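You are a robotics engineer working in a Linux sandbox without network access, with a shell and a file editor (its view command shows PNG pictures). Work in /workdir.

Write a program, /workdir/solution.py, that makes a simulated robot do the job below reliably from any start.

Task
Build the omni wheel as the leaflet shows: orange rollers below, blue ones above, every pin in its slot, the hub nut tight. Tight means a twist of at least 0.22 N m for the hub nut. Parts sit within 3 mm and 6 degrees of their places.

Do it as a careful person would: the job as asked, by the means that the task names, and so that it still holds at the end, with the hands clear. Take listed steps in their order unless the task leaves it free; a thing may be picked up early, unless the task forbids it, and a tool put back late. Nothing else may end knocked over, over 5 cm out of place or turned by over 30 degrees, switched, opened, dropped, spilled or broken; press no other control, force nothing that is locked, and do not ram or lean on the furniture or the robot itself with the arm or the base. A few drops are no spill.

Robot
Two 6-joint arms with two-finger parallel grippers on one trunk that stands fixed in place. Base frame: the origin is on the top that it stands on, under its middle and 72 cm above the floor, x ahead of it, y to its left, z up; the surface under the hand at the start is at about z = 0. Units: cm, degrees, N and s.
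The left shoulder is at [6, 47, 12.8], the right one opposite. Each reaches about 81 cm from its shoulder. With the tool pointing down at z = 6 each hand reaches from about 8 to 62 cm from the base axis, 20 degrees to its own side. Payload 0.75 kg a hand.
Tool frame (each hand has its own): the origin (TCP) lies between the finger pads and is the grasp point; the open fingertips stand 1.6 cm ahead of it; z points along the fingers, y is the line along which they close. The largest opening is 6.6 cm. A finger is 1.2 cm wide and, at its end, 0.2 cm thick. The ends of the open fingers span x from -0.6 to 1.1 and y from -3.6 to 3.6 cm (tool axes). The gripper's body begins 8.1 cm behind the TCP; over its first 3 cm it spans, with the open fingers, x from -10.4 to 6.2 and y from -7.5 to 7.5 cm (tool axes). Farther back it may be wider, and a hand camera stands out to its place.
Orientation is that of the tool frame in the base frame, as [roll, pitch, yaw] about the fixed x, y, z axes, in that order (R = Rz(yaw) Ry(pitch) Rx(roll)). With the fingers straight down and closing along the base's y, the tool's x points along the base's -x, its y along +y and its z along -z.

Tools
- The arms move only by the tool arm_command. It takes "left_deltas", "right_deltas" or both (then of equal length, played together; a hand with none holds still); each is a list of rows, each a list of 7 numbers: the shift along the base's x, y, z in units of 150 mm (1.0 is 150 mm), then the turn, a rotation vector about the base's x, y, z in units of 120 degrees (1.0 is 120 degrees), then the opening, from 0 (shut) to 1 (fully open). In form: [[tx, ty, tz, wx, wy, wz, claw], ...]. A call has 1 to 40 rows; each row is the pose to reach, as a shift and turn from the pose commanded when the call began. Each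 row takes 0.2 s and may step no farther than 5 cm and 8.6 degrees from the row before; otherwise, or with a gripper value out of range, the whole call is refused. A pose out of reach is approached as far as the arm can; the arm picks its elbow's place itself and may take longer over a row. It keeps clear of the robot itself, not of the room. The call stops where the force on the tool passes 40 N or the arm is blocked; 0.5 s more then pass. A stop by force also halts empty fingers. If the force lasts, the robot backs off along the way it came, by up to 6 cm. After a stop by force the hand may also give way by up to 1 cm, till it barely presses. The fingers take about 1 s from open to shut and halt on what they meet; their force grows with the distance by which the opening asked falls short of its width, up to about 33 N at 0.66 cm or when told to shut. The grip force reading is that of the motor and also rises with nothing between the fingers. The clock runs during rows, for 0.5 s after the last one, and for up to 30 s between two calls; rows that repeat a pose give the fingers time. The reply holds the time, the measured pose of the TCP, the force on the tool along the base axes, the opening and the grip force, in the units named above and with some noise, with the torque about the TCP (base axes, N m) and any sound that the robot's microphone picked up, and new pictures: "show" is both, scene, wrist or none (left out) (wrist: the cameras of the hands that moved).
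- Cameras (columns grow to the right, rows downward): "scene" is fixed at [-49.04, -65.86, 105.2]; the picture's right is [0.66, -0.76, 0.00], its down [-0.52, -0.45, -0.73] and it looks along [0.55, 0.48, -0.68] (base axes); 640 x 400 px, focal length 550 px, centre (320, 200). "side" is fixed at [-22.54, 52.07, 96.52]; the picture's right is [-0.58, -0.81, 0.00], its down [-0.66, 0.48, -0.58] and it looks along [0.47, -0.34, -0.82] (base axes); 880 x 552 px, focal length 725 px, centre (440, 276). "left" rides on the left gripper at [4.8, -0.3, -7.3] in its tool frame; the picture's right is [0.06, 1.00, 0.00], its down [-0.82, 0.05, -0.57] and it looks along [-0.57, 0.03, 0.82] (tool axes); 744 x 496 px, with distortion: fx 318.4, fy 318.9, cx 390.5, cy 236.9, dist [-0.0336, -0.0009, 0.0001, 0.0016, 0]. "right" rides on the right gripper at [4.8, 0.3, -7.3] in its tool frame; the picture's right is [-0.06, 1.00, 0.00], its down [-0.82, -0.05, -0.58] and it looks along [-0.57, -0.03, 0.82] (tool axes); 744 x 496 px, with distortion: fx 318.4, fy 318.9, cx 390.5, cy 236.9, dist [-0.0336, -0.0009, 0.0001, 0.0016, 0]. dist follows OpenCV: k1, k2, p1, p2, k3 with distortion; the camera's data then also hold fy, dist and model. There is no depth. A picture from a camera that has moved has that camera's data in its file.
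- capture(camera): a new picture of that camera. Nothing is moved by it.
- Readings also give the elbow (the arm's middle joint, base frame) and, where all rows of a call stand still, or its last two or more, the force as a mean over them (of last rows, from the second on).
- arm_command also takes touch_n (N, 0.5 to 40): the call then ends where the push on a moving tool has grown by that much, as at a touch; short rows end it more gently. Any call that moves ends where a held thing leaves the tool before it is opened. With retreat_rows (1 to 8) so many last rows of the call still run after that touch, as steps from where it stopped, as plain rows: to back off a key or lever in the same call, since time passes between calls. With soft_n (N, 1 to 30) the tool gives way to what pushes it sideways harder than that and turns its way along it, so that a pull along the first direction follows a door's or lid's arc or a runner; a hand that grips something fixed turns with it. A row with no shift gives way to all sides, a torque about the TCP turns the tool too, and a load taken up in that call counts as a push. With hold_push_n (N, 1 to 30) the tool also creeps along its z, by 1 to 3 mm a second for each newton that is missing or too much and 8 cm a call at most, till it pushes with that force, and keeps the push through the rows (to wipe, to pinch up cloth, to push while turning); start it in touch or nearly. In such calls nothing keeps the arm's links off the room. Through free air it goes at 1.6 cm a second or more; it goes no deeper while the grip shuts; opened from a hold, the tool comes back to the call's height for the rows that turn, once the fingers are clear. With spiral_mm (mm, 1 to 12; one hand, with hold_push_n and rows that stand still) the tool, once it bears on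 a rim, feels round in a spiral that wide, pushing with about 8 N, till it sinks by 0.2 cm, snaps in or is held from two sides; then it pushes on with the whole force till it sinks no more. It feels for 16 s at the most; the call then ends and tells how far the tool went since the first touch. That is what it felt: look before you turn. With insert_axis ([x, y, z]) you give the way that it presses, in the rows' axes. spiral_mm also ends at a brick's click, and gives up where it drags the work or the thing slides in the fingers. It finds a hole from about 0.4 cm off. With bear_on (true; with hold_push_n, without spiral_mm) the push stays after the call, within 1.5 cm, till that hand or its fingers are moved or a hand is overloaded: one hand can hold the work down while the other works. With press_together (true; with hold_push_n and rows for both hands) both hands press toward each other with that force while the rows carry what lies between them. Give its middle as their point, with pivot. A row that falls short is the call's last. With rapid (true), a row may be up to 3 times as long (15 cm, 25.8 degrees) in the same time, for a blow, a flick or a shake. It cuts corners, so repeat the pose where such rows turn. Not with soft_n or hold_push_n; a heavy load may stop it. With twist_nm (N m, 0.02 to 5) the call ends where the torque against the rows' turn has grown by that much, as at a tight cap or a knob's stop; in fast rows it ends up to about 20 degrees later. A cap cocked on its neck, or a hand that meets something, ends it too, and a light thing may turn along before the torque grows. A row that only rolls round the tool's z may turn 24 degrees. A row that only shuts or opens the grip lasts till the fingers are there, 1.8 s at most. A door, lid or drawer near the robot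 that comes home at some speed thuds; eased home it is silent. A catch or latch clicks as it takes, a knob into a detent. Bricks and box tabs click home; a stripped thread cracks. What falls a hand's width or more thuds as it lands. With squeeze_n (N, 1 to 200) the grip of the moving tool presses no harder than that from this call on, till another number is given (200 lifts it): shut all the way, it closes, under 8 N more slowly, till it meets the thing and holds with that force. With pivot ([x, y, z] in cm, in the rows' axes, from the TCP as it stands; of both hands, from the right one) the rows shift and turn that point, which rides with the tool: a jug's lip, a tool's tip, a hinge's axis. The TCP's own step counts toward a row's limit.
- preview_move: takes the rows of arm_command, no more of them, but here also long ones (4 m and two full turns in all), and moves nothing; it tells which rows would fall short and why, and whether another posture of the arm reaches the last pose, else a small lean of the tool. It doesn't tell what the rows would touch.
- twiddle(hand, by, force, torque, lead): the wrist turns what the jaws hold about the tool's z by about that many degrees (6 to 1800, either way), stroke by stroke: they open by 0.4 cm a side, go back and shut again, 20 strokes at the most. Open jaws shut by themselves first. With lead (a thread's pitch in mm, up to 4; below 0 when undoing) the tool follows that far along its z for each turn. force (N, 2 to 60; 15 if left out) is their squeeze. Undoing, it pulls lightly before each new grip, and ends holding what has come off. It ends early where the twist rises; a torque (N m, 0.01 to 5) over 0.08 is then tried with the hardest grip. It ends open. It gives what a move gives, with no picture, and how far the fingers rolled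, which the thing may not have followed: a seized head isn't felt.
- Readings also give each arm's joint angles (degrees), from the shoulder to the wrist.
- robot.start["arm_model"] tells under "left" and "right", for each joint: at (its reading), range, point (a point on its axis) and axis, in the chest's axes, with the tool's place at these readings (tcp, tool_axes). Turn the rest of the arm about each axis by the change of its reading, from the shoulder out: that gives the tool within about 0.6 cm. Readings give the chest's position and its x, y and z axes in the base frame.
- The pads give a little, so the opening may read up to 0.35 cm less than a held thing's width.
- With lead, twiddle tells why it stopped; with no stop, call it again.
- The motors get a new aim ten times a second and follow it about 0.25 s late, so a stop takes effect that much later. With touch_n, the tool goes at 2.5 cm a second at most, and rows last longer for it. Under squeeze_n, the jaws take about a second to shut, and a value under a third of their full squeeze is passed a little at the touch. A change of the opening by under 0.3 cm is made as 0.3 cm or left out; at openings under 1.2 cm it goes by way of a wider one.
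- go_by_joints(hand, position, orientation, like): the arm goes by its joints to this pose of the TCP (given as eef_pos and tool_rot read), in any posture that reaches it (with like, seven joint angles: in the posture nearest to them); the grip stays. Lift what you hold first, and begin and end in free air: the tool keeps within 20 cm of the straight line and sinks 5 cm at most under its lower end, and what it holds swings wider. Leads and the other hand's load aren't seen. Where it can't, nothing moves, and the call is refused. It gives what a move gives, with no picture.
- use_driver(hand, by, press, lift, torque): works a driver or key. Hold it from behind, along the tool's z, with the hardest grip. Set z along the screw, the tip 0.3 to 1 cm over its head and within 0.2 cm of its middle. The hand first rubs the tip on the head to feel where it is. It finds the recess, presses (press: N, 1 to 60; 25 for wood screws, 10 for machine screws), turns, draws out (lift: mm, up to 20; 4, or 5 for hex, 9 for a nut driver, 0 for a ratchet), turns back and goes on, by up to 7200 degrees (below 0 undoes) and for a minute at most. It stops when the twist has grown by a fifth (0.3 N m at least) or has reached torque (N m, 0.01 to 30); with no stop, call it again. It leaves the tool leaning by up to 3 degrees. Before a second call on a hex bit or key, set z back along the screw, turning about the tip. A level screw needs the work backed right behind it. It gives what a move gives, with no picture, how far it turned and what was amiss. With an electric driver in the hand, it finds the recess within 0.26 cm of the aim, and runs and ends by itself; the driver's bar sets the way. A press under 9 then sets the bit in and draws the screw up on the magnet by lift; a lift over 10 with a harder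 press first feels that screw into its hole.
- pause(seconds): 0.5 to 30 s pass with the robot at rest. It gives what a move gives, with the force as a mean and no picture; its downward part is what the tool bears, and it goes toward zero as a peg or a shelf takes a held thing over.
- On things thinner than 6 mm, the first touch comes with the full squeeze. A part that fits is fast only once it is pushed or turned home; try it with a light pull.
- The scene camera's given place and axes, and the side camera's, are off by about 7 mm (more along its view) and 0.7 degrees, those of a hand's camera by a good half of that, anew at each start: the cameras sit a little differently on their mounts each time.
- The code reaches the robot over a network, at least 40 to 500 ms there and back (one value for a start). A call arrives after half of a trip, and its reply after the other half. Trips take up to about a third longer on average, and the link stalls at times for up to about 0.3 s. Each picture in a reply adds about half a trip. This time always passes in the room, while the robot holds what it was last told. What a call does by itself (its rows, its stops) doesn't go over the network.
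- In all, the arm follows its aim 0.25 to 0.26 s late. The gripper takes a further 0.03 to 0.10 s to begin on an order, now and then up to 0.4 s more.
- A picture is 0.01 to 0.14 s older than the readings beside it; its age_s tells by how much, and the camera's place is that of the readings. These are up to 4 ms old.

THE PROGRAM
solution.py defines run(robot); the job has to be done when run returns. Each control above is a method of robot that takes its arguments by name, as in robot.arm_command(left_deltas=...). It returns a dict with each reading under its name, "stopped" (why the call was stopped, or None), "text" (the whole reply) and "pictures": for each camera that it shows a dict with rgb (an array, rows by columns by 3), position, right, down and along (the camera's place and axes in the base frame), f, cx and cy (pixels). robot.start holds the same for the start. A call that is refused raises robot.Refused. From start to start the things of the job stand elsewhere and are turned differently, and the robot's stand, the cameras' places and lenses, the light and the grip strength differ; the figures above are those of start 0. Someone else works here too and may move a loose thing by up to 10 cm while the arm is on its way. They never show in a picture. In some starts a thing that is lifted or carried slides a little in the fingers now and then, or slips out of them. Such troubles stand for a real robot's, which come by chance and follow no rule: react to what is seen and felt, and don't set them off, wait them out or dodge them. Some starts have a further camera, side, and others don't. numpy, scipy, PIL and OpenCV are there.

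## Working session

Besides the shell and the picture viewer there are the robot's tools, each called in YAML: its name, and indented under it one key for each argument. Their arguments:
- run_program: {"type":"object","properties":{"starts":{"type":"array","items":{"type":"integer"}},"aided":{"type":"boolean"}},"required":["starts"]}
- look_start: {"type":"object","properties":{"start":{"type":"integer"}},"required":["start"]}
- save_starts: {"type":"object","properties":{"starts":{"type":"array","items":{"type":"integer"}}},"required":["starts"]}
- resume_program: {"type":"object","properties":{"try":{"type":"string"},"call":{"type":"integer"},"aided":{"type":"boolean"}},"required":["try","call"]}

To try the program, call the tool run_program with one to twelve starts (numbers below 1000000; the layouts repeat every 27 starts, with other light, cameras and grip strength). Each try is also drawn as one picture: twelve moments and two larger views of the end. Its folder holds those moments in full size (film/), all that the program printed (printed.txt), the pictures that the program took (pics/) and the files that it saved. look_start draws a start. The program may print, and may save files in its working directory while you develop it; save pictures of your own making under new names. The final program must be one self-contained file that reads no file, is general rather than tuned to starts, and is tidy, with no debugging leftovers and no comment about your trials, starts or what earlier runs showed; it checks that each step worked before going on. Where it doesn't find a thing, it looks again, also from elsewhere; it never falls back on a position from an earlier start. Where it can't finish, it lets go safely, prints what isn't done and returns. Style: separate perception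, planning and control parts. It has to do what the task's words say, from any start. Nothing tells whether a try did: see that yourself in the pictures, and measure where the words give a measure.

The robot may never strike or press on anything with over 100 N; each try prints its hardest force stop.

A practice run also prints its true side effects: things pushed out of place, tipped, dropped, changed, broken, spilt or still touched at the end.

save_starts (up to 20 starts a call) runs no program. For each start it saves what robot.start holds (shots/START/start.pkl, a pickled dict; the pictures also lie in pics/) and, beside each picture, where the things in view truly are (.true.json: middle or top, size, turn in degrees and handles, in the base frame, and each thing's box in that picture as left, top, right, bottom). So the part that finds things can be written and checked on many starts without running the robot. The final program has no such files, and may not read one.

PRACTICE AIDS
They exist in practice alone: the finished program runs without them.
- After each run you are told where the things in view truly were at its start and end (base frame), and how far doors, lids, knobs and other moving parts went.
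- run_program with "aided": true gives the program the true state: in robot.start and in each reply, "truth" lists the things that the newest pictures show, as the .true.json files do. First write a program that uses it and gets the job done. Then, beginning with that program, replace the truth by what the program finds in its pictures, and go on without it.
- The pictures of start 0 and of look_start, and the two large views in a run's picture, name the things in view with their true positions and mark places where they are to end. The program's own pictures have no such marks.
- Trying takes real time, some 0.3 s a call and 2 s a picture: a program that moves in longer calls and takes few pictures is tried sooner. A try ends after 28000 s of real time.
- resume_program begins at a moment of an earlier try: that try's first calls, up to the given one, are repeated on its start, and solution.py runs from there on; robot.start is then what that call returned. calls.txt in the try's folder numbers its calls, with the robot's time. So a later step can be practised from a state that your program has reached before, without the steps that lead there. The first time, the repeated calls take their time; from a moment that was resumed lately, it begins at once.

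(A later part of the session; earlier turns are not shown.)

```bash
cd /workdir && cat src/40_scene.py src/50_plan.py
```

```text
# ============================================================================
# Perception, part 4: what lies where
# ============================================================================

STOCK = {HUB: 1, MIDDLE: 1, COVER: 1, NUT: 1, ORANGE: 6, BLUE: 6}


def footprints_meet(a, b):
    """Whether two sightings of things are too close together to be of two things."""
    offset = apply(inv(a.T), b.T[:3, 3])
    if a.kind == RACK:
        return abs(offset[0]) < 15 and abs(offset[1]) < 5.5
    return norm(offset[:2]) < (2.0 if a.kind in SMALL else 8.0)


class Scene:
    """All known things; those of the wheel, from the hub up, move together."""

    def __init__(self):
        self.things, self.wheel = [], []

    def loose(self, *kinds):
        return [thing for thing in self.things if thing.kind in kinds and thing not in self.wheel]

    def fitted(self, *kinds):
        return [thing for thing in self.wheel if thing.kind in kinds]

    @property
    def top(self):
        return self.fitted(*PLATES)[-1]

    def astray(self):
        """Loose parts that lie on the wheel or against it."""
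        return [part for part in self.loose(*STOCK)
                if apart(part.T, self.top.T) < RIM_RADIUS + (2 if part.kind in SMALL else RIM_RADIUS)]

    def others(self, *things):
        return [thing for thing in self.things if thing not in things]

    def missing(self, kind):
        return STOCK[kind] - sum(thing.kind == kind for thing in self.things)

    def note_leaflet(self, views):
        found = [thing for view in views for thing in find_leaflet(view) if thing.support > 0.45]
        if found:
            self.things = self.others(*self.loose(LEAFLET)) + [max(found, key=merit)]

    def note(self, view, kind):
        """Enters the loose things of a kind that the view shows, and strikes those that have gone."""
        others = self.others(*self.loose(kind))
        if kind in SMALL:
            for thing in self.loose(kind):
                in_sight = view.sees(apply(thing.T, thing.shape.corners), self.others(thing)).mean() > 0.9
                if in_sight and colour_share(view, thing, self.others(thing)) < 0.3:
                    self.things.remove(thing)
            found = find_coloured(view, kind, others)
        else:
            others = self.loose(LEAFLET, *SMALL) + self.wheel
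            found = [thing for thing in find_outlined(view, kind, others) if thing.support > 0.5 and thing.count > 200]
        for thing in found:
            self.enter(thing)

    def note_fallen(self, view, kind, point):
        """Enters missing parts of a kind that the view, aimed at the point, shows on top of other things."""
        for thing in find_fallen(view, kind, self.things, point) if self.missing(kind) > 0 else ():
            self.enter(thing)

    def enter(self, new):
        """Keeps a sighting if it is better than those that it contradicts."""
        alike = PLATES if new.kind in PLATES else (new.kind,)
        rivals = [thing for thing in self.loose(*alike) if footprints_meet(new, thing)
                  or thing.kind == new.kind and STOCK.get(new.kind) == 1]
        if all(merit(new) > merit(thing) if thing.kind == new.kind else new.support > thing.support for thing in rivals):
            self.things = self.others(*rivals) + [new]

    def refit(self, view, part):
        """Measures a part from close by; False if it isn't about where it was."""
        others = self.others(part)
        near = [thing for thing in others if thing.shape.distances(apply(inv(thing.T), part.T[None, :3, 3]))[0] < 2]
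        for rack in (thing for thing in near if thing.kind == RACK):
            found = fit_rack(view, rack.T, self.others(rack), 4)
            dbg_fit('rack', view, found, rack, self.others(rack))  #DBG
            rack.T = found.T if found.support > 0.55 and found.count > 60 else rack.T
        if part.kind not in SMALL:
            guesses, spread = [part], (0.8, 0.8, 0.5, 5, 5, 10)
        elif any(thing.kind == RACK or thing in self.wheel for thing in near):
            guesses, spread = [part], doubt(part.kind, (0.8, 0.8, 0.3), 10)
        else:
            guesses, spread = [part, *find_coloured(view, part.kind, others)], LYING * (1, 1, 4, 1, 1, 1)
        fits = [home_in(view, guess, spread, others, 0.5) for guess in guesses if apart(guess.T, part.T) < 3]
        if max(fits, key=merit).support < 0.55:
            fits += [thing for thing in find_fallen(view, part.kind, others, part.T[:3, 3]) if apart(thing.T, part.T) < 3]
        best = max(fits, key=merit)
        dbg_fit('refit', view, best, part, others)  #DBG
        if best.support < 0.45 or best.count < 50:
            return False
        part.T = best.T
        return True

    def refit_wheel(self, view, held=(), least=100):
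        """Measures the wheel by its uppermost plate, of which so many edge samples have to show; False if it isn't there."""
        top = self.top
        found = home_in(view, top, (0.5, 0.5, 0.2, 1, 1, 4), [*self.others(top), *held], 0.4)
        dbg_fit('wheel', view, found, top, [*self.others(top), *held])  #DBG
        if found.support < 0.45 or found.count < least:
            return False
        self.move_wheel(found.T)
        return True

    def refind_wheel(self, view, held=()):
        """Finds the wheel after it has been moved; False if the view doesn't show it."""
        top, others = self.top, [*self.loose(LEAFLET), *held]
        frame = shift(0, 0, top.T[2, 3])
        fits = []
        for _, T in likely_poses(view, top.shape, frame, top.T[:2, 3] - 20, top.T[:2, 3] + 20, np.arange(0, 60, 4), 5, others):
            T = T @ turn("z", -60 * round(heading((inv(top.T) @ T)[:3, 0]) / 60))
            riders = [thing.at(T @ inv(top.T) @ thing.T) for thing in self.wheel if thing is not top]
            fits.append(home_in(view, top.at(T), (1, 1, 0.2, 1, 1, 5), others + riders))
        best = max(fits, key=merit, default=None)
        if best is None or best.support < 0.5 or best.count < 200:
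            return False
        dbg_fit('refind', view, best, top, others)  #DBG
        self.move_wheel(best.T)
        return True

    def move_wheel(self, T):
        """Moves the wheel so that its uppermost plate has this pose."""
        motion = T @ np.linalg.inv(self.top.T)
        for thing in self.wheel:
            thing.T = motion @ thing.T


def refit_load(view, load):
    """Measures how a part sits in the fingers (load.T is in the tool frame); False if it doesn't show there."""
    spread = doubt(load.kind, 0.3, 4)
    found = home_in(view, load.at(view.tool @ load.T), spread, slack=0.4)
    if found.support < 0.55:
        for x, z, pitch in itertools.product((-0.7, 0, 0.7), (0, 0.6), (-12, 0, 12)):
            slid = shift(x, 0, z + 1) @ turn("y", pitch) @ shift(0, 0, -1) @ load.T
            found = max(found, home_in(view, load.at(view.tool @ slid), spread, slack=0.4), key=merit)
    dbg_fit('load', view, found, load.at(view.tool @ load.T), [])  #DBG
    if found.support < 0.4:
        return False
    load.T = inv(view.tool) @ found.T
    return True
# ============================================================================
# Planning, part 1: clearance and routes
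# ============================================================================

ROOMY = 2.5          # clearance for moves at speed
WALL_BEHIND = 21.5   # from the leaflet's lower edge to the wall at the table's far side


def robot_fixtures(arms):
    """The camera mast and the arms' bases, with the room that the robot keeps round them."""
    mast, base = Shape(), Shape()
    mast.add_round([(0, 6.2), (4, 6.2), (12, 5)])
    mast.add_round([(0, 4.0), (53, 4.0)], shift(0, 0, 7) @ turn("y", -17.7))
    base.add_round([(0, 11), (4, 11), (24, 9)])
    return [Thing("mast", np.eye(4), mast)] + [Thing("base", shift(*arm.shoulder[:2], 0), base) for arm in arms]


@functools.cache
def gripper_balls(opening):
    """Balls (x, y, z, radius) in the tool frame that outline the fingers, the body, the camera and the wrist."""
    balls = []
    for back in (0, 0.3, 0.6, 1.0, 1.5, 2.1, 2.8, 3.6, 4.4, 5.2, 6.1, 7.1):
        for x in np.linspace(-0.2 - 0.37 * back, 0.87 + 0.23 * back, 3 + int(back / 1.5)):
            for y in np.linspace(0.08 * back, 0.2 + 0.33 * back + 0.2 * max(back - 5.2, 0), 2 + int(back / 3)):
                balls += [(x, side * (opening / 2 + y), 1.62 - back, 0.07 * back) for side in (-1, 1)]
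    balls += [(x, y, -7.2, 1.2) for x in (-2, 0, 2) for y in np.linspace(-1, 1, 9) * (opening / 2 + 3.5)]
    balls += [(x, y, -9.3, 1.9) for x in np.linspace(-9.2, 5, 8) for y in np.linspace(-6.3, 6.3, 7)]
    balls += [(5.6, y, -8, 2.6) for y in (-1, 1)] + [(0, 0, z, 5) for z in (-14, -17, -20)]
    return np.array(balls)


class Planner:
    """Works out where the hands may go among the things of the scene."""

    def __init__(self, arms, scene):
        self.arms, self.scene, self.fixtures = arms, scene, robot_fixtures(arms)

    def clearance(self, arm, q, opening, load=None, ignore=(), limit=3.0):
        """Least distance from the arm and its load (a thing placed in the tool frame) to anything else."""
        frames = chain(arm.root, q + arm.zeros)
        balls = gripper_balls(round(opening, 1))
        if load:
            balls = np.vstack([balls, np.c_[apply(load.T, load.shape.corners), np.zeros(len(load.shape.corners))]])
        forearm = np.linspace(frames[2][:3, 3], frames[4][:3, 3], 8)
        points, radii = np.vstack([apply(frames[6], balls[:, :3]), forearm]), np.r_[balls[:, 3], [4.5] * 8]
        wall = min((thing.T[0, 3] + WALL_BEHIND for thing in self.scene.things if thing.kind == LEAFLET), default=math.inf)
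        least = min(limit, (points[:, 2] - radii).min(), wall - (points[:, 0] + radii).max())
        for thing in self.fixtures + self.scene.things:
            near = np.linalg.norm(points - thing.T[:3, 3], axis=1) < thing.shape.radius + radii + least
            if near.any() and thing not in ignore:
                least = min(least, (thing.shape.distances(apply(inv(thing.T), points[near])) - radii[near]).min())
        return least

    def route(self, arm, start, goal, opening, load=None):
        """Joint angles to pass through on a clear way to the goal, or None."""
        def room(q):
            return self.clearance(arm, q, opening, load)

        if way := self.connect(arm, start, goal, room, 40):
            return way
        out, back = (self.way_out(arm, q, room) for q in (start, goal))
        way = self.connect(arm, out[-1], back[-1], room, 200)
        return way and [*out[1:], *way, *back[-2::-1]]

    def connect(self, arm, start, goal, room, tries):
        """The first detour that has room all along; near its ends it may have as little as they have."""
        ends = [(arm.tool(q), room(q)) for q in (start, goal)]

        def is_clear(a, b):
            travel = jacobian(chain(arm.root, (a + b) / 2)) @ (b - a)
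            return all(room(q) >= min(ROOMY, *[least - 0.15 + 0.2 * norm(arm.tool(q)[:3, 3] - T[:3, 3]) for T, least in ends])
                       for q in np.linspace(a, b, 2 + int(norm(travel[:3]) / 1.5 + norm(travel[3:]) / 8))[1:])

        for vias in itertools.islice(self.detours(arm, start, goal), tries):
            if all(is_clear(a, b) for a, b in zip([start, *vias], [*vias, goal])):
                return [*vias, goal]
        return None

    @staticmethod
    def way_out(arm, q, room):
        """Joint angles from a tight place on, in short steps that each gain most room."""
        way = [q]
        while room(way[-1]) < ROOMY + 0.3 and len(way) < 12:
            steps = [arm.joints(shift(*step) @ arm.tool(way[-1])) for step in itertools.product((0, -1.5, 1.5), (0, -1.5, 1.5), (1.5, 0))]
            best = max((step for step in steps if step is not None and abs(step[5] - q[5]) < 90), key=room, default=q)
            if room(best) < room(way[-1]) + 0.02:
                break
            way.append(best)
        return way

    @staticmethod
    def detours(arm, start, goal):
        """Ever higher and wider ways round."""
        def aside(q, height, inward=0.0):
            T = arm.tool(q)
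            way = unit((arm.shoulder - T[:3, 3]) * (1, 1, 0))
            for pull in (0, 2, 4, 7, 11, -3, -7):
                moved = arm.joints(shift(way * (inward + pull) + (0, 0, max(height - T[2, 3], 0))) @ T)
                if moved is not None and abs(moved[5] - q[5]) < 90:
                    return moved
            return q

        yield []
        middle = (start + goal) / 2
        for height in (10, 13, 17, 22, 28):
            yield [aside(middle, height)]
            yield [aside(start, height), aside(goal, height)]
            for inward in (6, -6, 12):
                yield [aside(start, height), aside(middle, height, inward), aside(goal, height)]
                yield [aside(start, height, inward), aside(goal, height, inward)]
        rng = np.random.default_rng(0)
        while True:
            height = rng.uniform(10, 28)
            wandering = np.clip(middle + rng.normal(size=6) * (20, 10, 15, 10, 10, 60), JOINT_LOW, JOINT_HIGH)
            yield [aside(q, height, rng.normal(0, 4)) for q in (start, wandering, goal)]
```

```bash
cd /workdir && cat src/55_grasp.py src/60_hand.py
```

```text
# ============================================================================
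# Planning, part 2: viewpoints, holds and who carries what
# ============================================================================

def looking(eye, target, camera_side):
    """Tool pose that has the camera at the eye and the target in the part of its picture that the fingers leave free."""
    z = unit(np.subtract(target, eye, dtype=float))
    x = unit(camera_side - z * np.dot(camera_side, z))
    return pose(np.c_[x, np.cross(z, x), z], eye) @ turn("y", 13) @ shift(-4.8, 0, 7.3)


def viewpoint(planner, arm, target, height, bearing=0.0, offset=(0.0, 0.0), load=None):
    """Joint angles for a look at a point, or None.

    The eye is at the height over the point, and at the offset from it (toward the shoulder, and across); the bearing turns the hand.
    """
    inward = unit((arm.shoulder - target) * (1, 1, 0))
    across = np.cross((0, 0, np.sign(arm.shoulder[1])), inward)
    for pull in range(0, 30, 2):
        for ahead in (0, 4, 8, -4):
            eye = target + inward * (offset[0] + pull) + across * offset[1] + (ahead, 0, height)
            turned = apply(turn("z", bearing * np.sign(arm.shoulder[1]) * (1 - pull / 50)), inward)
            q = arm.joints(looking(eye, target, turned))
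            if q is not None and strain(q) < 3 and planner.clearance(arm, q, FULL_OPENING, load) > ROOMY:
                return q
    return None


def strain(q):
    """Grows as joints near their ends, where a move could no longer be corrected."""
    room = np.minimum(q - JOINT_LOW, JOINT_HIGH - q)
    return float(np.sum(np.clip(1 - room / (10, 10, 30, 15, 12, 25), 0, 1) ** 2) * 8) + (100 if room.min() < 2.5 else 0)


LOOK_BACK, LIFT = 3.5, 3.0   # how far the hand backs off from a part to look at it, and lifts it
SPARE_TO_TAKE, SPARE_TO_LEAVE = 1.2, 0.7   # how much wider than a part the fingers open
LEANS = (0, 10, -10, 19, -19, 27, -27)


@dataclass
class Hold:
    """A way to hold a part."""
    T: np.ndarray        # the part's pose in the tool frame
    width: float
    cost: float
    fits: bool           # whether the part can go into the wheel from this hold
    bold: bool = False   # whether the fingers open only a little, lean far and may graze things

    def opening(self, spare=SPARE_TO_TAKE):
        return min(self.width + (0.6 if self.bold else spare), FULL_OPENING)


def holds(kind, leans=LEANS):
    def hold(lean, depth, yaw, height, width, cost=0.0, fits=True, x=0.33):
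        T = shift(x, 0, 1.62 - depth) @ turn("y", 180 + lean) @ turn("z", yaw) @ shift(0, 0, -height)
        return Hold(T, width, cost + (lean / 15) ** 2, fits)

    if kind in ROLLERS:
        return ([hold(lean, 0.55, 0, 0, 2 * ROLLER_RADIUS) for lean in leans]
                + [hold(lean, 0.5, 90, 0, 2 * PIN_END, 6, False) for lean in leans])
    if kind == MIDDLE:
        return [hold(lean, 0.55, 90, 3.55, BOSS_WIDTH) for lean in leans]
    if kind == COVER:
        return [hold(lean, 0.55, 0, 1.78 + abs(lean) / 150, 2 * RING_RADIUS) for lean in leans]
    if kind == HUB:
        return [hold(lean, 0.7, 0, STUD_TOP - 0.4, 1.0) for lean in leans]
    return [hold(lean, 0.6, 0, 0.95, 2 * NUT_RADIUS, fits=lean == 0, x=0.33 if lean else 0.0) for lean in leans]


def bold_holds(kind):
    """Less sure holds for a part that lies awkwardly: also shallower, or off the middle of a roller's body."""
    return [Hold(shift(0, 0, shallower) @ hold.T @ shift(along, 0, 0), hold.width,
                 hold.cost + 2 + 20 * shallower ** 2 + 2 * abs(along), False, True)
            for hold in holds(kind, (*LEANS, 34, -34))
            for shallower, along in (itertools.product((0, 0.3, 0.55), (0, 0.9, -0.9))
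                                     if kind in ROLLERS and hold.fits else ((0, 0), (0.25, 0)))]


def symmetries(kind, most_roll=30):
    """Turns of a part that leave it as it is."""
    if kind in ROLLERS:
        return [turn("z", flip) @ turn("x", roll) for flip in (0, 180) for roll in range(-most_roll, most_roll + 1, 5)]
    return [turn("z", yaw) for yaw in range(0, 360, 15 if kind == NUT else 60)]


@dataclass
class Stance:
    """The tool's pose at a part's place."""
    T: np.ndarray
    cost: float


NO_WAY = 1e3
HANDY_SPOT = np.array([26.0, 0.0])   # both hands reach it well


def backed(T, distance):
    return T @ shift(0, 0, -distance)


def best_stance(planner, arm, part, hold, spare, lift, near=None):
    """How the arm best has the part at its place in this hold, with the fingers opened by spare; None if it can't.

    The tool must be able to back off along itself, and to rise by the lift. A stance near a given one
    is preferred, and may then graze things.
    """
    options, (most_roll, most_tilt) = [], (40, 46) if hold.bold else (30, 37)
    for turned in symmetries(part.kind, most_roll):
        T = part.T @ turned @ inv(hold.T)
        q = arm.joints(T) if T[2, 2] < 0 and tilt(T) < most_tilt else None
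        if q is not None:
            change = 0 if near is None else norm(rotvec(inv(near) @ T)) / 5
            options.append((strain(q) + (tilt(T) / 15) ** 2 + abs(q[5]) / 200 + change, T, q))
    best, least = Stance(None, 45.0), -0.25 if near is not None else -0.15 if hold.bold else 0.1
    opening = hold.opening(spare)
    for cost, T, q in sorted(options, key=lambda option: option[0]):
        if cost >= best.cost:
            break
        ways = [(q, opening), (q, (opening + hold.width) / 2), *[(arm.joints(backed(T, d)), opening) for d in (1.5, LOOK_BACK)],
                *[(arm.joints(raised(T, h)), hold.width) for h in (lift / 2, lift)]]
        if any(way is None for way, _ in ways):
            continue
        cost += max(strain(way) for way, _ in ways) / 2
        room = 0.6
        for way, width in ways:
            if cost + 30 * (0.6 - room) ** 2 < best.cost and room > least:
                room = planner.clearance(arm, way, width, ignore=[part], limit=room)
        cost += 30 * (0.6 - room) ** 2
        if room > least and cost < best.cost:
            best = Stance(T, cost)
    return best if best.T is not None else None


@dataclass
class Seat:
    """A part's place on a plate of the wheel."""
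    kind: str
    plate: Thing
    offset: np.ndarray

    @property
    def entry(self):
        """Height from which the part is lowered."""
        return {MIDDLE: 6.7, COVER: 4.1, NUT: 2.0}.get(self.kind, 1.65)

    @property
    def part(self):
        return Thing(self.kind, self.plate.T @ self.offset)

    def error(self, T):
        """Shift and turn of a part at T from this place, in the place's axes, by the nearest symmetry."""
        E = inv(self.part.T) @ T
        if self.kind in ROLLERS:
            axis = E[:3, 0] * np.sign(E[0, 0])
            return np.r_[E[:3, 3], 0, -math.degrees(math.asin(axis[2])), heading(axis)]
        yaw = heading(E[:3, 0])
        return np.r_[E[:3, 3], rotvec(E @ turn("z", -yaw))[:2], 0 if self.kind == NUT else wrap(yaw, 60)]


def seats(plate, kind):
    if kind in ROLLERS:
        phase, top = (0, HUB_TOP) if kind == ORANGE else (30, MIDDLE_TOP)
        return [Seat(kind, plate, turn("z", phase + 60 * k) @ shift(SLOT_RADIUS, 0, top - SLOT_DEPTH) @ turn("z", 90))
                for k in range(6)]
    return [Seat(kind, plate, shift(0, 0, {MIDDLE: HUB_TOP, COVER: MIDDLE_TOP, NUT: COVER_TOP}[kind]))]


def free_seats(scene, kind):
    return [seat for seat in seats(scene.top, kind) if all(apart(seat.part.T, thing.T) > 2 for thing in scene.fitted(kind))]


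@dataclass
class Carry:
    """One arm takes a part to its seat or, without a seat, to a spot from which it can go on."""
    part: Thing
    arm: Arm
    hold: Hold
    cost: float
    seat: Seat = None
    spot: np.ndarray = None


def ways_to_hold(planner, kind, holds_of=holds):
    return [(arm, hold) for arm in planner.arms for hold in holds_of(kind)]


def stance_costs(planner, part, ways, spare=SPARE_TO_TAKE, lift=LIFT, fitting=False):
    """How awkward the part's place is for each arm and hold."""
    stances = [best_stance(planner, arm, part, hold, spare, lift) if hold.fits or not fitting else None for arm, hold in ways]
    return np.array([stance.cost if stance else NO_WAY for stance in stances])


def taking_costs(planner, part, ways, failed=()):
    """How awkward it is to take the part in each way; ways like those of failed carries count as worse."""
    here = [carry for carry in failed if carry.part.kind == part.kind and apart(carry.part.T, part.T) < 3]
    return stance_costs(planner, part, ways) + [
        hold.cost + sum(3 if np.allclose(carry.hold.T, hold.T) else 1 for carry in here if carry.arm is arm) for arm, hold in ways]


def seat_costs(planner, seats, ways):
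    return np.array([stance_costs(planner, seat.part, ways, SPARE_TO_LEAVE, seat.entry + 0.5, True) for seat in seats])


def plan_carry(planner, parts, seats, failed=(), bold=False):
    """The next carry that gets one of the parts to a seat or nearer to it (without seats, aside); None if there is none."""
    ways = ways_to_hold(planner, parts[0].kind)
    if bold:
        further = ways_to_hold(planner, parts[0].kind, bold_holds)
        ways += [further[k] for k in taking_costs(planner, parts[0], further, failed).argsort()[:8]]
    taking = np.array([taking_costs(planner, part, ways, failed) for part in parts])
    fitting = seat_costs(planner, seats, ways) if seats else np.zeros((1, len(ways)))
    direct = taking[:, None] + fitting[None] + NO_WAY * (not seats)
    i, j = min(zip(*linear_sum_assignment(np.minimum(direct.min(2), 30))), key=lambda pair: direct[pair].min())
    k = direct[i, j].argmin()
    best = Carry(parts[i], *ways[k], direct[i, j, k], seat=seats[j]) if direct[i, j, k] < NO_WAY else None
    if best and best.cost < 14 or taking.min() >= NO_WAY:
        return best
    i = taking.min(1).argmin() if best is None else i
    for spot in free_spots(planner, parts[i])[:40]:
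        leaving = stance_costs(planner, parts[i].at(spot), ways)
        first, second = taking[i] + leaving, leaving + fitting.min(0) + [hold.cost for _, hold in ways]
        cost = first.min() + second.min() + 8
        if cost < (best.cost if best else NO_WAY):
            best = Carry(parts[i], *ways[first.argmin()], cost, spot=spot)
        if second.min() < fitting.min() + 4 and first.min() < taking[i].min() + 3:
            break
    return best


def plan_shift(planner, kind):
    """A carry that moves the wheel if the hands can hardly get at a free seat for the kind; else None."""
    scene = planner.scene
    hub, top = scene.wheel[0], scene.top.T

    def worst():
        return seat_costs(planner, free_seats(scene, kind), ways_to_hold(planner, kind)).min(1).max()

    best, least = None, worst() - 4
    if least < 7:
        return None
    ways = ways_to_hold(planner, HUB)
    taking = taking_costs(planner, hub, ways)
    start, way = hub.T, HANDY_SPOT - hub.T[:2, 3]
    for distance in np.arange(0, min(norm(way) + 1, 16), 2.0):
        moved = shift(*(distance * unit(way)), 0) @ start
        rim = apply(moved, ring(RIM_RADIUS, 1.0, 24))
        if distance and any(thing.shape.distances(apply(inv(thing.T), rim)).min() < 1.5 for thing in scene.others(*scene.wheel)):
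            break
        for yaw in (0, 20, -20):
            scene.move_wheel(moved @ turn("z", yaw) @ inv(start) @ top)
            both = taking + stance_costs(planner, hub, ways)
            cost = max(worst(), both.min() / 2) + distance / 3
            if cost < least:
                best, least = Carry(hub, *ways[both.argmin()], cost, spot=hub.T), cost
        scene.move_wheel(top)
        if least < 5 + distance / 3:
            break
    return best


def free_spots(planner, part, around=HANDY_SPOT, spacing=3.0):
    """Poses in which the part could lie clear of everything, the nearest to a point first."""
    reach = np.linalg.norm(part.shape.corners[:, :2], axis=1).max()
    points = np.array([(x, y, 1.0) for x in np.arange(8, 50, spacing) for y in np.arange(-45, 46, spacing)])
    for thing in planner.fixtures + planner.scene.others(part):
        spare = 4.0 if thing in planner.scene.wheel else 1.8
        points = points[thing.shape.distances(apply(inv(thing.T), points)) > reach + spare]
    height = SURFACE + (ROLLER_RADIUS if part.kind in ROLLERS else 0.0)
    points = sorted(points, key=lambda p: norm(p[:2] - around))
    return [shift(x, y, height) @ turn("z", yaw) for x, y, _ in points for yaw in ((90, 0) if part.kind in ROLLERS else (0,))]


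def upright(arm, point, spin=0.0):
    """Joint angles that have the tool at the point, straight down, with the wrist at that spin."""
    q = arm.joints(shift(point) @ turn("z", heading(point - arm.shoulder)) @ DOWN)
    return None if q is None else np.r_[q[:5], spin]


def spin_range(planner, arm, q):
    """Between which angles the wrist can spin from q without meeting anything but the wheel."""
    def is_clear(spin):
        return planner.clearance(arm, np.r_[q[:5], spin], FULL_OPENING, ignore=planner.scene.wheel) > 0.8

    return [[q[5], *itertools.takewhile(is_clear, np.linspace(q[5], end, 20))][-1] for end in (-155, 155)]
# ============================================================================
# Control, part 1: one arm with its hand
# ============================================================================

HOP = np.array([-0.4, -0.9, -0.5, -0.4, 1.4, -0.4])   # exact moves all come in from this side of their goal
STIFFNESS = np.array([43, 265, 227, 78, 37, 10.4])    # of the joints, in N m per radian


class Setback(Exception):
    """A step didn't work out; it may be tried again."""


class Missing(Setback):
    """A part isn't where it should be."""

    def __init__(self, text, part):
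        super().__init__(text)
        self.part = part


def reachable(q):
    if q is None:
        raise Setback("a pose is out of reach")
    return q


def read_joints(reply, side, root):
    """Joint readings in this program's convention, sharpened by the finer reading of the tool's place."""
    mirror = -1 if side == "left" else 1
    q = np.delete(reply[f"{side}_joint angles"], 2) * (mirror, 1, 1, mirror, 1, mirror)
    frames = chain(root, q)
    J = jacobian(frames)[:3]
    return q + J.T @ np.linalg.solve(J @ J.T + 0.2 * np.eye(3), reply[f"{side}_eef_pos"] - frames[6][:3, 3])


class Hand:
    """Moves an arm by its joints. Each joint is led by as much as friction and weight hold it back."""

    def __init__(self, robot, arm):
        self.robot, self.arm, self.side = robot, arm, arm.side
        self.claw, self.load = 1.0, None   # the load is a thing placed in the tool frame
        self.note(robot.start)
        self.lose_aim()

    @property
    def T(self):
        return self.arm.tool(self.q)

    def note(self, reply):
        self.reply = reply
        self.q = read_joints(reply, self.side, self.arm.given_root)
        self.opening = float(reply[f"{self.side}_opening"])
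        self.twist = float(reply[f"{self.side}_wrist_torque"][2])   # against a clockwise turn, seen from above

    def lose_aim(self):
        """After the robot has set its own aim: guess it, and learn the rest from the next free move."""
        self.way, self.trim, self.trim_known = np.zeros(6), np.zeros(6), False
        self.aim = self.command(self.q + self.lead(self.q, self.way))

    def lead(self, q, way):
        reach = math.hypot(*(chain(self.arm.given_root, q)[4][:2, 3] - self.arm.shoulder[:2])) - 40
        sag = np.array([0, 1.06 + 0.034 * reach, 0.33, 0, 0, 0])
        play = np.array([0.1, 1.0 + 0.018 * reach, 0.33, 0.1, 0.15, 0.1])
        return way * play - sag

    def command(self, q):
        return shift(self.trim[:3]) @ chain(self.arm.given_root, q)[6] @ from_vector(np.r_[0, 0, 0, self.trim[3:]])

    def send(self, poses, swing=8.0):
        """Plays the commanded poses, in as many rows and calls as they need; False if the robot stopped."""
        steps, last = [], self.aim
        for T in poses:
            n = math.ceil(max(norm(T[:3, 3] - last[:3, 3]) / 4.6, norm(rotvec(inv(last) @ T)) / swing, 1))
            steps += [between(last, T, k / n) for k in range(1, n + 1)]
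            last = T
        while steps:
            rows = []
            for T in steps[:40]:
                turned = rotvec(T @ inv(self.aim))
                if norm(turned) > 172:
                    break
                rows.append([*((T[:3, 3] - self.aim[:3, 3]) / 15), *(turned / 120), self.claw])
            try:
                self.note(self.robot.arm_command(**{f"{self.side}_deltas": np.array(rows).tolist()}))
            except self.robot.Refused as refusal:
                raise Setback(f"the robot refused a move: {refusal}") from refusal
            self.aim, steps = steps[len(rows) - 1], steps[len(rows):]
            if self.reply["stopped"]:
                self.lose_aim()
            if self.load and self.opening < 0.7:
                part, self.load = self.load.at(self.T), None
                raise Missing(f"the {part.kind} slipped out of the fingers", part)
            if self.reply["stopped"]:
                return False
        return True

    def follow(self, path, pace=4.0, free=True):
        """Goes through the joint angles of the path; pace is in cm a row. A free move touches nothing."""
        aims, last = [], self.q
        for q in path:
            change = jacobian(chain(self.arm.given_root, (last + q) / 2)) @ (q - last)
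            n = math.ceil(max(norm(change[:3]) / pace, norm(change[3:]) / min(7.5, 4 * pace), 1))
            self.way = np.where(np.abs(q - last) > (0.15, 0.1, 0.1, 0.25, 0.25, 0.25), np.sign(q - last), self.way)
            if pace < 2:
                aims.append(last + self.lead(last, 0.8 * self.way))
            steps = [last + (q - last) * k / n for k in range(1, n + 1)]
            aims += [step + self.lead(step, self.way) for step in steps]
            last = q
        aims += [aims[-1], last + self.lead(last, 0.3 * self.way)]
        if not self.send([self.command(aim) for aim in aims]):
            return False
        if free:
            self.learn_trim(last)
        return True

    def learn_trim(self, goal):
        wanted, reached = (chain(self.arm.given_root, q)[6] for q in (goal, self.q))
        miss = np.r_[wanted[:3, 3] - reached[:3, 3], rotvec(inv(reached) @ wanted)]
        DBG.setdefault('moves', []).append((self.side, DBG['calls'], goal, self.q, self.way, self.trim.copy(), self.trim_known))  #DBG
        self.trim += miss * (0.45 if self.trim_known else 1.0)
        self.trim_known = True

    def misses(self, q):
        """How far the tool is from where these joint angles would have it; 2.5 degrees count as a centimetre."""
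        off = to_vector(inv(self.arm.tool(q)) @ self.T)
        return max(norm(off[:3]), norm(off[3:]) / 2.5)

    def move(self, *poses, pace=1.0, free=False):
        """Goes straight through nearby poses of the tool."""
        return self.follow([reachable(self.arm.joints(T)) for T in poses], pace, free)

    def glide(self, T, pace=1.0):
        """Goes to a pose along a straight line."""
        start, n = self.T, math.ceil(norm(T[:3, 3] - self.T[:3, 3]) / 2.5)
        return self.move(*[between(start, T, k / n) for k in range(1, n + 1)], pace=pace)

    def settle(self, T, tolerance=0.08):
        """Comes to a pose in free air as exactly as the joints' friction allows."""
        q = reachable(self.arm.joints(T))
        for _ in range(4):
            self.follow([q + HOP, q], 1.0)
            if apart(self.T, T) < tolerance and abs(self.T[2, 3] - T[2, 3]) < 0.25:
                break
            tolerance *= 1.2

    def spin(self, q, angle, pace, push=0.0):
        """Turns the wrist to the angle, by pace degrees a row, while the other joints stay at q and press the tool down."""
        levers = np.degrees(jacobian(chain(self.arm.root, q + self.arm.zeros))[2]) / 100
        way = np.array([0, 1, 0, 0, 0, 0]) if push else 0.3 * self.way
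        aim = q + self.lead(q, way) - np.degrees(levers * push / STIFFNESS)
        angles = np.linspace(self.q[5], angle, 2 + int(abs(angle - self.q[5]) / pace))
        return self.send([self.command(np.r_[aim[:5], a]) for a in np.r_[angles[0], angles]], swing=23.0)

    def set_fingers(self, opening):
        self.claw = min(opening / FULL_OPENING, 1.0)
        self.send([self.aim])

    def relax(self, opening=None):
        """Takes the push out of the arm where it stands, and sets the fingers meanwhile."""
        self.claw = self.claw if opening is None else min(opening / FULL_OPENING, 1.0)
        self.send([self.command(self.q + self.lead(self.q, 0.3 * self.way))] * 3)

    def look(self):
        picture = self.robot.capture(camera=self.side)["pictures"][self.side]
        return HandView(picture, self.arm, self.q, self.opening)
```

```bash
cd /workdir && cat src/70_crew.py src/80_build.py
```

```text
# ============================================================================
# Control, part 2: both hands at the table; looking round, taking and putting down
# ============================================================================

# Points of the table's left half to look at, with the eye's place (the right half is its mirror image).
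SURVEY = [((9, 24), (16, 26)), ((28, 20), (22, 23)), ((48, 21), (27, 24))]
FURTHER = [((30, 3), (27, 10)), ((12, 7), (19, 12)), ((30, 50), (26, 44)), ((55, 38), (35, 38)), ((46, 6), (32, 14)),
           ((20, 30), (26, 32)), ((38, 28), (33, 30))]
HUB_LOOKS = [(-80, (9, 6)), (60, (12, -4)), (0, (3, 9)), (150, (7, 2))]
WHEEL_LOOKS = [(22, 0, (5, 0)), (28, -60, (8, 6)), (34, 50, (10, -4))]


class Crew:
    def __init__(self, robot):
        self.hands = []
        for side in ("left", "right"):
            shoulder = np.add(robot.start["chest position"], robot.start["arm_model"][side]["point"][1])
            tool = chain(shift(shoulder), read_joints(robot.start, side, shift(shoulder)))[6]
            self.hands.append(Hand(robot, Arm(side, shoulder, inv(tool) @ View(robot.start["pictures"][side]).T)))
        self.scene, self.chance, self.surveys = Scene(), np.random.default_rng(0), 0
        self.planner = Planner([hand.arm for hand in self.hands], self.scene)

    def hand_of(self, arm):
        return next(hand for hand in self.hands if hand.arm is arm)

    def hands_near(self, thing):
        return sorted(self.hands, key=lambda hand: norm(hand.arm.shoulder - thing.T[:3, 3]))

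    def nearer_hand(self):
        return self.hands_near(self.scene.top)[0]

    def travel(self, hand, goal, opening=None):
        """Goes to the joint angles by a clear way, with the other hand out of it."""
        for other in self.hands:
            if other is not hand:
                self.park(other)
        self.go(hand, goal, opening)

    def go(self, hand, goal, opening=None):
        for tolerance in (0.7, 0.9, 1.3):
            path = self.planner.route(hand.arm, hand.q, reachable(goal), max(opening or 0, hand.opening), hand.load)
            if path is None:
                raise Setback("there is no clear way")
            hand.claw = hand.claw if opening is None else min(opening / FULL_OPENING, 1.0)
            went = hand.follow(path, 2.5 if hand.load else 4.0)
            dbg('  go', hand.side, len(path), went, hand.T[:3, 3], 'miss', hand.T[:3, 3] - hand.arm.tool(goal)[:3, 3], hand.reply['stopped'])  #DBG
            if went and hand.misses(goal) < tolerance:
                return
        raise Setback("the arm didn't get where it was sent")

    def park(self, hand):
        T = shift(26, hand.arm.shoulder[1], 22) @ turn("z", 180 * round(hand.q[5] / 400)) @ DOWN
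        if apart(hand.T, T) > 8:
            self.go(hand, hand.arm.joints(T))

    # ---- looking ----

    def look_from(self, hand, q):
        """A picture from these joint angles, or None if the hand can't get there."""
        try:
            self.travel(hand, q, None if hand.load else FULL_OPENING)
        except Missing:
            raise
        except Setback:
            return None
        return hand.look()

    def look_at(self, hand, target, height, bearing=0.0, offset=(0.0, 0.0)):
        return self.look_from(hand, viewpoint(self.planner, hand.arm, target, height, bearing, offset, hand.load))

    def overview(self, hand, target, eye):
        T = looking((*mirrored(hand.arm, eye), 41), (*mirrored(hand.arm, target), 0), np.array([-1.0, 0, 0]))
        return self.look_from(hand, hand.arm.joints(T))

    def survey(self):
        """Calibrates both arms on the hub and finds everything on the table."""
        scene, views, mounts = self.scene, [], []
        for hand in self.hands:
            own = [view for spot in SURVEY if (view := self.overview(hand, *spot))]
            mount = next((m for view in own if (m := find_mount(view)) is not None), hand.arm.given_mount)
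            hand.arm.correct(np.r_[np.zeros(12), to_vector(inv(hand.arm.given_mount) @ mount)])
            views, mounts = views + own, mounts + [mount]
        for view in views:
            view.place()
        scene.things, ahead = scene.loose(LEAFLET), [view for view in views if view.eye[0] > 22]
        scene.note_leaflet(ahead)
        for view, kind in itertools.product(views, (HUB, COVER, MIDDLE)):
            scene.note(view, kind)
        self.search(HUB)
        if scene.missing(HUB):
            raise Setback("the hub isn't to be seen")
        close = [view for hand in self.hands[::-1] for look in HUB_LOOKS
                 if (view := self.look_at(hand, scene.loose(HUB)[0].T[:3, 3], 25, *look))]
        self.surveys += 1
        if not calibrate_on_parts(scene, views + close, self.planner.arms, mounts) and self.surveys < 3:
            raise Setback("a part has moved between the looks at it")
        scene.wheel = scene.loose(HUB)
        scene.note_leaflet(ahead)
        for kind, view in itertools.product((*ROLLERS, NUT), views + close):
            scene.note(view, kind)
        for view in views:
            scene.note(view, RACK)
        for kind in STOCK:
            self.search(kind)
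        dbg_scene(self, views + close)  #DBG

    def search(self, kind, near=None, looks=None, fallen=False):
        """Looks round, beginning near a point, until no part of the kind is missing or the looks are used up."""
        spots = [(hand, *spot) for spots in (FURTHER, SURVEY) for hand in self.hands for spot in spots if not hand.load]
        if near is not None:
            spots.sort(key=lambda spot: norm(mirrored(spot[0].arm, spot[1]) - near[:2]))
        for hand, target, eye in spots[:looks]:
            if self.scene.missing(kind) <= 0:
                return
            if view := self.overview(hand, target, eye + self.chance.uniform(-2.5, 2.5, 2)):
                dbg('  search', kind, hand.side, target)  #DBG
                for other in STOCK:
                    if other == kind or other in SMALL:
                        self.scene.note(view, other)
                if fallen:
                    self.scene.note_fallen(view, kind, mirrored(hand.arm, target))
                dbg_scene(self, [view])  #DBG

    def find_wheel(self, hand):
        """Looks at the wheel from above, wherever it has got to."""
        for look in WHEEL_LOOKS:
            if view := self.look_at(hand, self.scene.top.T[:3, 3], *look):
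                load = [hand.load.at(view.tool @ hand.load.T)] if hand.load else []
                if self.scene.refit_wheel(view, load, 200) or self.scene.refind_wheel(view, load):
                    return view
        raise Setback("the wheel isn't to be seen")

    def inspect(self, part):
        """Measures a part from as close as a hand gets, each time from another side; returns the view."""
        for height, hand in itertools.product((14, 18, 24), self.hands_near(part)):
            if view := self.look_at(hand, part.T[:3, 3], height, self.chance.uniform(-50, 50), (3, 0)):
                if not self.scene.refit(view, part):
                    raise Missing(f"the {part.kind} isn't where it was", part)
                return view
        raise Setback(f"no hand gets near the {part.kind}")

    # ---- taking and putting down ----

    def reach_for(self, hand, part, hold):
        """Looks at a part from close by and puts the open fingers round it; returns the tool pose that was aimed at."""
        def stance(near=None):
            found = best_stance(self.planner, hand.arm, part, hold, SPARE_TO_TAKE, LIFT, near)
            if found is None:
                raise Setback(f"the {part.kind} can't be taken as planned")
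            return found.T

        T = stance()
        for _ in range(4):
            self.travel(hand, hand.arm.joints(backed(T, LOOK_BACK)), hold.opening())
            view = hand.look()
            if not (self.scene.refit_wheel(view) if part in self.scene.wheel else self.scene.refit(view, part)):
                raise Missing(f"the {part.kind} isn't where it was", part)
            before, T = T, stance(T)
            if norm(T[:3, 3] - before[:3, 3]) < 1.2 and norm(rotvec(inv(before) @ T)) < 12:
                break
        hand.settle(backed(T, 2.2), 0.15)
        hand.move(T, pace=0.7)
        dbg('  at grip', to_vector(inv(T) @ hand.T), 'tilt', tilt(T))  #DBG
        return T

    def grip(self, hand, part, hold):
        T = self.reach_for(hand, part, hold)
        if norm(hand.T[:3, 3] - T[:3, 3]) < 0.45:
            hand.set_fingers(0)
        dbg('  gripped', hand.opening, hand.reply[hand.side + '_grasp_force'])  #DBG
        if not -0.45 < hand.opening - hold.width < 0.25:
            self.let_go(hand, hold.opening())
            raise Setback(f"the fingers didn't get hold of the {part.kind}")
        in_tool = inv(hand.T) @ T @ hold.T
        in_tool[1, 3] = 0.0
        return in_tool

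    def take(self, hand, part, hold):
        hand.load = part.at(self.grip(hand, part, hold))
        self.scene.things.remove(part)
        on_stud = part.kind not in ROLLERS and apart(part.T, self.scene.top.T) < RIM_RADIUS
        hand.glide(raised(hand.T, max(LIFT, on_stud * (STUD_TOP + 0.8 - part.T[2, 3]))), 1.5)

    def let_go(self, hand, opening):
        """Opens the fingers and backs off along them."""
        hand.load = None
        hand.relax(opening)
        T = hand.T
        hand.move(*[backed(T, d) for d in (1.5, 2.5, LOOK_BACK) if hand.arm.joints(backed(T, d)) is not None], pace=1.5)

    def put_down(self, hand, spots):
        """Lays the load on the table, on the first of the spots that the hand can get to."""
        refit_load(hand.look(), hand.load)
        for spot in spots:
            part = hand.load.at(spot)
            stance = best_stance(self.planner, hand.arm, part, held(hand), SPARE_TO_TAKE, LIFT)
            if stance and stance.cost < 12:
                self.travel(hand, hand.arm.joints(raised(stance.T, LIFT)))
                hand.glide(raised(stance.T, -0.4), 0.7)
                self.let_go(hand, hand.opening + SPARE_TO_TAKE)
                self.scene.things.append(part)
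                return
        raise Setback("there is no room to put a part down")


def mirrored(arm, point):
    """A point of the table's left half, or its mirror image for the right arm."""
    return np.multiply(point, (1, np.sign(arm.shoulder[1])))


def held(hand):
    return Hold(hand.load.T, hand.opening + 0.1, 0.0, True)
# ============================================================================
# Control, part 3: fitting parts to the wheel
# ============================================================================

PRESS = 0.5   # the soft arm is aimed this far beyond a seat, to push with a few newtons
# Heights over its seat that a part has to get down to in turn: onto the hexagon or the stud that guides it, and home.
GATES = {MIDDLE: (3.3, 0.0), COVER: (0.93, 0.0), NUT: (0.75,)}


class Fitter(Crew):
    # ---- checking ----

    def lies_right(self, view, part, seat):
        """Measures a part at its seat, and enters it as fitted or as loose."""
        scene = self.scene
        seen = scene.refit(view, part)
        error = seat.error(part.T)
        dbg('  RESULT', seen, error)  #DBG
        if seat.kind in ROLLERS:
            right = seen and pin_miss(error) < 0.33 and error[2] < 0.6
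        elif seat.kind == NUT:
            right = seen and norm(error[:2]) < 0.6 and error[2] < 1.2
        else:
            right = seen and error[2] < 0.25 and norm(error[3:5]) < 2 and abs(error[5]) < 6
        scene.wheel = [thing for thing in scene.wheel if thing is not part]
        if right:
            if seat.kind in PLATES:
                scene.move_wheel(shift(part.T[:3, 3] - seat.part.T[:3, 3]) @ scene.top.T)
            part.T = raised(seat.part.T, error[2] if seat.kind == NUT else 0.0)
            scene.wheel.append(part)
        elif not seen:
            scene.things.remove(part)
        return right

    def lies_in_a_seat(self, view, part):
        return self.lies_right(view, part, min(seats(self.scene.top, part.kind), key=lambda seat: apart(seat.part.T, part.T)))

    def rollers_lie_right(self, view):
        """Checks the rollers that no plate covers yet."""
        kind = {HUB: ORANGE, MIDDLE: BLUE}.get(self.scene.top.kind)
        return all([self.lies_in_a_seat(view, roller) for roller in self.scene.fitted(kind)])

    def review_wheel(self, kind):
        """Looks for parts of the kind that have fallen onto the wheel, into their places or not."""
        scene, hand = self.scene, self.nearer_hand()
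        for look in WHEEL_LOOKS:
            if view := self.look_at(hand, scene.top.T[:3, 3], *look):
                if kind in SMALL and (scene.refit_wheel(view) or scene.refind_wheel(view)):
                    self.rollers_lie_right(view)
                scene.note_fallen(view, kind, scene.top.T[:3, 3])
                if scene.missing(kind) <= 0:
                    return

    def measure(self, hand, least=100):
        """Measures the load and the wheel in one picture; False if the wheel doesn't show where it was."""
        view = hand.look()
        if not refit_load(view, hand.load):
            raise Setback(f"the {hand.load.kind} doesn't show in the fingers")
        return self.scene.refit_wheel(view, [hand.load.at(view.tool @ hand.load.T)], least)

    # ---- fitting ----

    def fit(self, hand, seat):
        """Puts the load into its seat and lets go of it."""
        T = self.size_up(hand, seat)
        if not (self.seat_roller if seat.kind in ROLLERS else self.seat_plate)(hand, seat, T):
            raise Setback(f"the {seat.kind} doesn't go into its place")
        part = seat.part
        if seat.kind == NUT:
            hand.spin(hand.q, spin_range(self.planner, hand.arm, hand.q)[1], 12, RUNNING_PUSH)
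            part.T = raised(part.T, GATES[NUT][0])
        self.let_go(hand, hand.opening + 0.1 + SPARE_TO_LEAVE)
        self.scene.things.append(part)
        view = hand.look()
        if seat.kind not in PLATES:
            self.scene.refit_wheel(view)
        if not self.lies_right(view, part, seat):
            raise Setback(f"the {seat.kind} doesn't lie right")

    def stance_at(self, hand, seat, near=None):
        stance = best_stance(self.planner, hand.arm, seat.part, held(hand), SPARE_TO_LEAVE, seat.entry + 0.5, near)
        if stance is None:
            raise Setback(f"the {seat.kind} can't be fitted as it is held")
        return stance.T

    def size_up(self, hand, seat):
        """Brings the load to where the camera sees the wheel past it; returns the tool's pose for the seat."""
        for _ in range(3):
            T = self.stance_at(hand, seat, hand.T)
            if seat.kind in PLATES:
                places = [shift(side * T[:3, 1] * (1, 1, 0)) @ raised(T, seat.entry + 1) for side in (14, -14, 11, -11)]
                places.sort(key=lambda place: norm(place[:3, 3] - hand.arm.shoulder))
            else:
                places = [raised(T, height) for height in (7, 5, 3.5, seat.entry + 0.5)]
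            goals = [q for place in places if (q := hand.arm.joints(place)) is not None and strain(q) < 8]
            self.travel(hand, next((q for q in goals if self.planner.clearance(hand.arm, q, hand.opening, hand.load) > 0.3), None))
            if self.measure(hand):
                return self.stance_at(hand, seat, T)
            self.find_wheel(hand)
        raise Setback("the wheel doesn't show")

    def hover(self, hand, seat, T):
        """Holds the load exactly over its seat; returns the tool's pose for the seat."""
        T = self.stance_at(hand, seat, T)
        for _ in range(4):
            hand.settle(raised(T, seat.entry))
            self.measure(hand, 1000 if seat.kind == MIDDLE else 100)
            T = self.stance_at(hand, seat, T)
            error = load_error(hand, seat)
            dbg('  hover error', error, 'tilt', tilt(T))  #DBG
            if norm(error[:2]) < 0.14 and norm(error[3:]) < 2.5:
                break
        return T

    @staticmethod
    def draw_out(hand, seat):
        hand.glide(raised(hand.T, max(seat.entry + 0.3 - load_error(hand, seat)[2], 0.3)))

    def seat_roller(self, hand, seat, T):
        """Presses a roller gently home; False unless both pins get into their slots.

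        The arm yields away from its shoulder as it goes down, so the aim lies a little toward the shoulder,
        and then away from the wall on which an end of the roller has caught.
        """
        lead = 0.1 * unit(hand.arm.shoulder - T[:3, 3]) @ seat.part.T[:3, 0]
        for _ in range(5):
            T = self.hover(hand, replace(seat, offset=seat.offset @ shift(lead, 0, 0)), T)
            before = load_error(hand, seat)
            hand.glide(raised(T, -PRESS), 0.6)
            self.measure(hand)
            error = load_error(hand, seat)
            dbg('  down error', error, 'lead', lead)  #DBG
            if error[2] < 0.5 and pin_miss(error) < 0.22:
                return True
            lead += 0.07 * np.clip(error[4] - before[4], -1, 1) * (error[2] > 0.6)
            self.draw_out(hand, seat)
        return False

    def seat_plate(self, hand, seat, T):
        """Lowers a plate or the nut over the hub's stud; False if it doesn't get down."""
        self.travel(hand, hand.arm.joints(raised(T, seat.entry + 0.5)))
        for _ in range(4):
            T = self.hover(hand, seat, T)
            if self.lower_plate(hand, seat, T):
                return True
            self.draw_out(hand, seat)
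        return False

    def lower_plate(self, hand, seat, T):
        """Presses gently down, swaying where the load catches; False if it stays too high."""
        for gate in GATES[seat.kind]:
            aim = raised(T, gate - PRESS)
            for sway in (0, 0.15, 0.3):
                if sway:
                    hand.move(*swaying(aim, (aim @ hand.load.T)[:3, 3], sway), pace=0.7)
                else:
                    hand.glide(aim, 0.6)
                height = load_error(hand, seat)[2]
                dbg('  gate', gate, sway, load_error(hand, seat))  #DBG
                if height < gate + 0.22:
                    break
            if height > gate + 0.35:
                return False
        return True

    def shift_wheel(self, hand, hold, spot):
        """Carries the wheel by its stud, just clear of the table, till the hub is on the spot."""
        hub = self.scene.wheel[0]
        self.grip(hand, hub, hold)
        motion = shift(*(spot[:2, 3] - hub.T[:2, 3]), 0) @ hub.T @ turn("z", heading((inv(hub.T) @ spot)[:3, 0])) @ inv(hub.T)
        start, end = hand.T, motion @ hand.T
        try:
            hand.move(raised(start, 1.3), *[raised(between(start, end, share), 1.3) for share in (0.33, 0.67, 1)],
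                      raised(end, -0.1), pace=0.5)
            self.scene.move_wheel(motion @ self.scene.top.T)
        finally:
            self.let_go(hand, hold.opening())
        self.find_wheel(hand)


def load_error(hand, seat):
    return seat.error(hand.T @ hand.load.T)


def pin_miss(error):
    """How far to the side of its slot the worse pin of a roller is."""
    return abs(error[1]) + 2.1 * abs(math.radians(error[5]))


def swaying(T, middle, size):
    """Poses round a pose, shifted sideways by the size and turned a little about the upright through a point."""
    return [shift(middle + (x * size, y * size, 0)) @ turn("z", 12 * size * twist) @ shift(-middle) @ T
            for x, y, twist in ((1, 0, 1), (0, 1, -1), (-1, 0, 1), (0, -1, -1), (0, 0, 0))]
```

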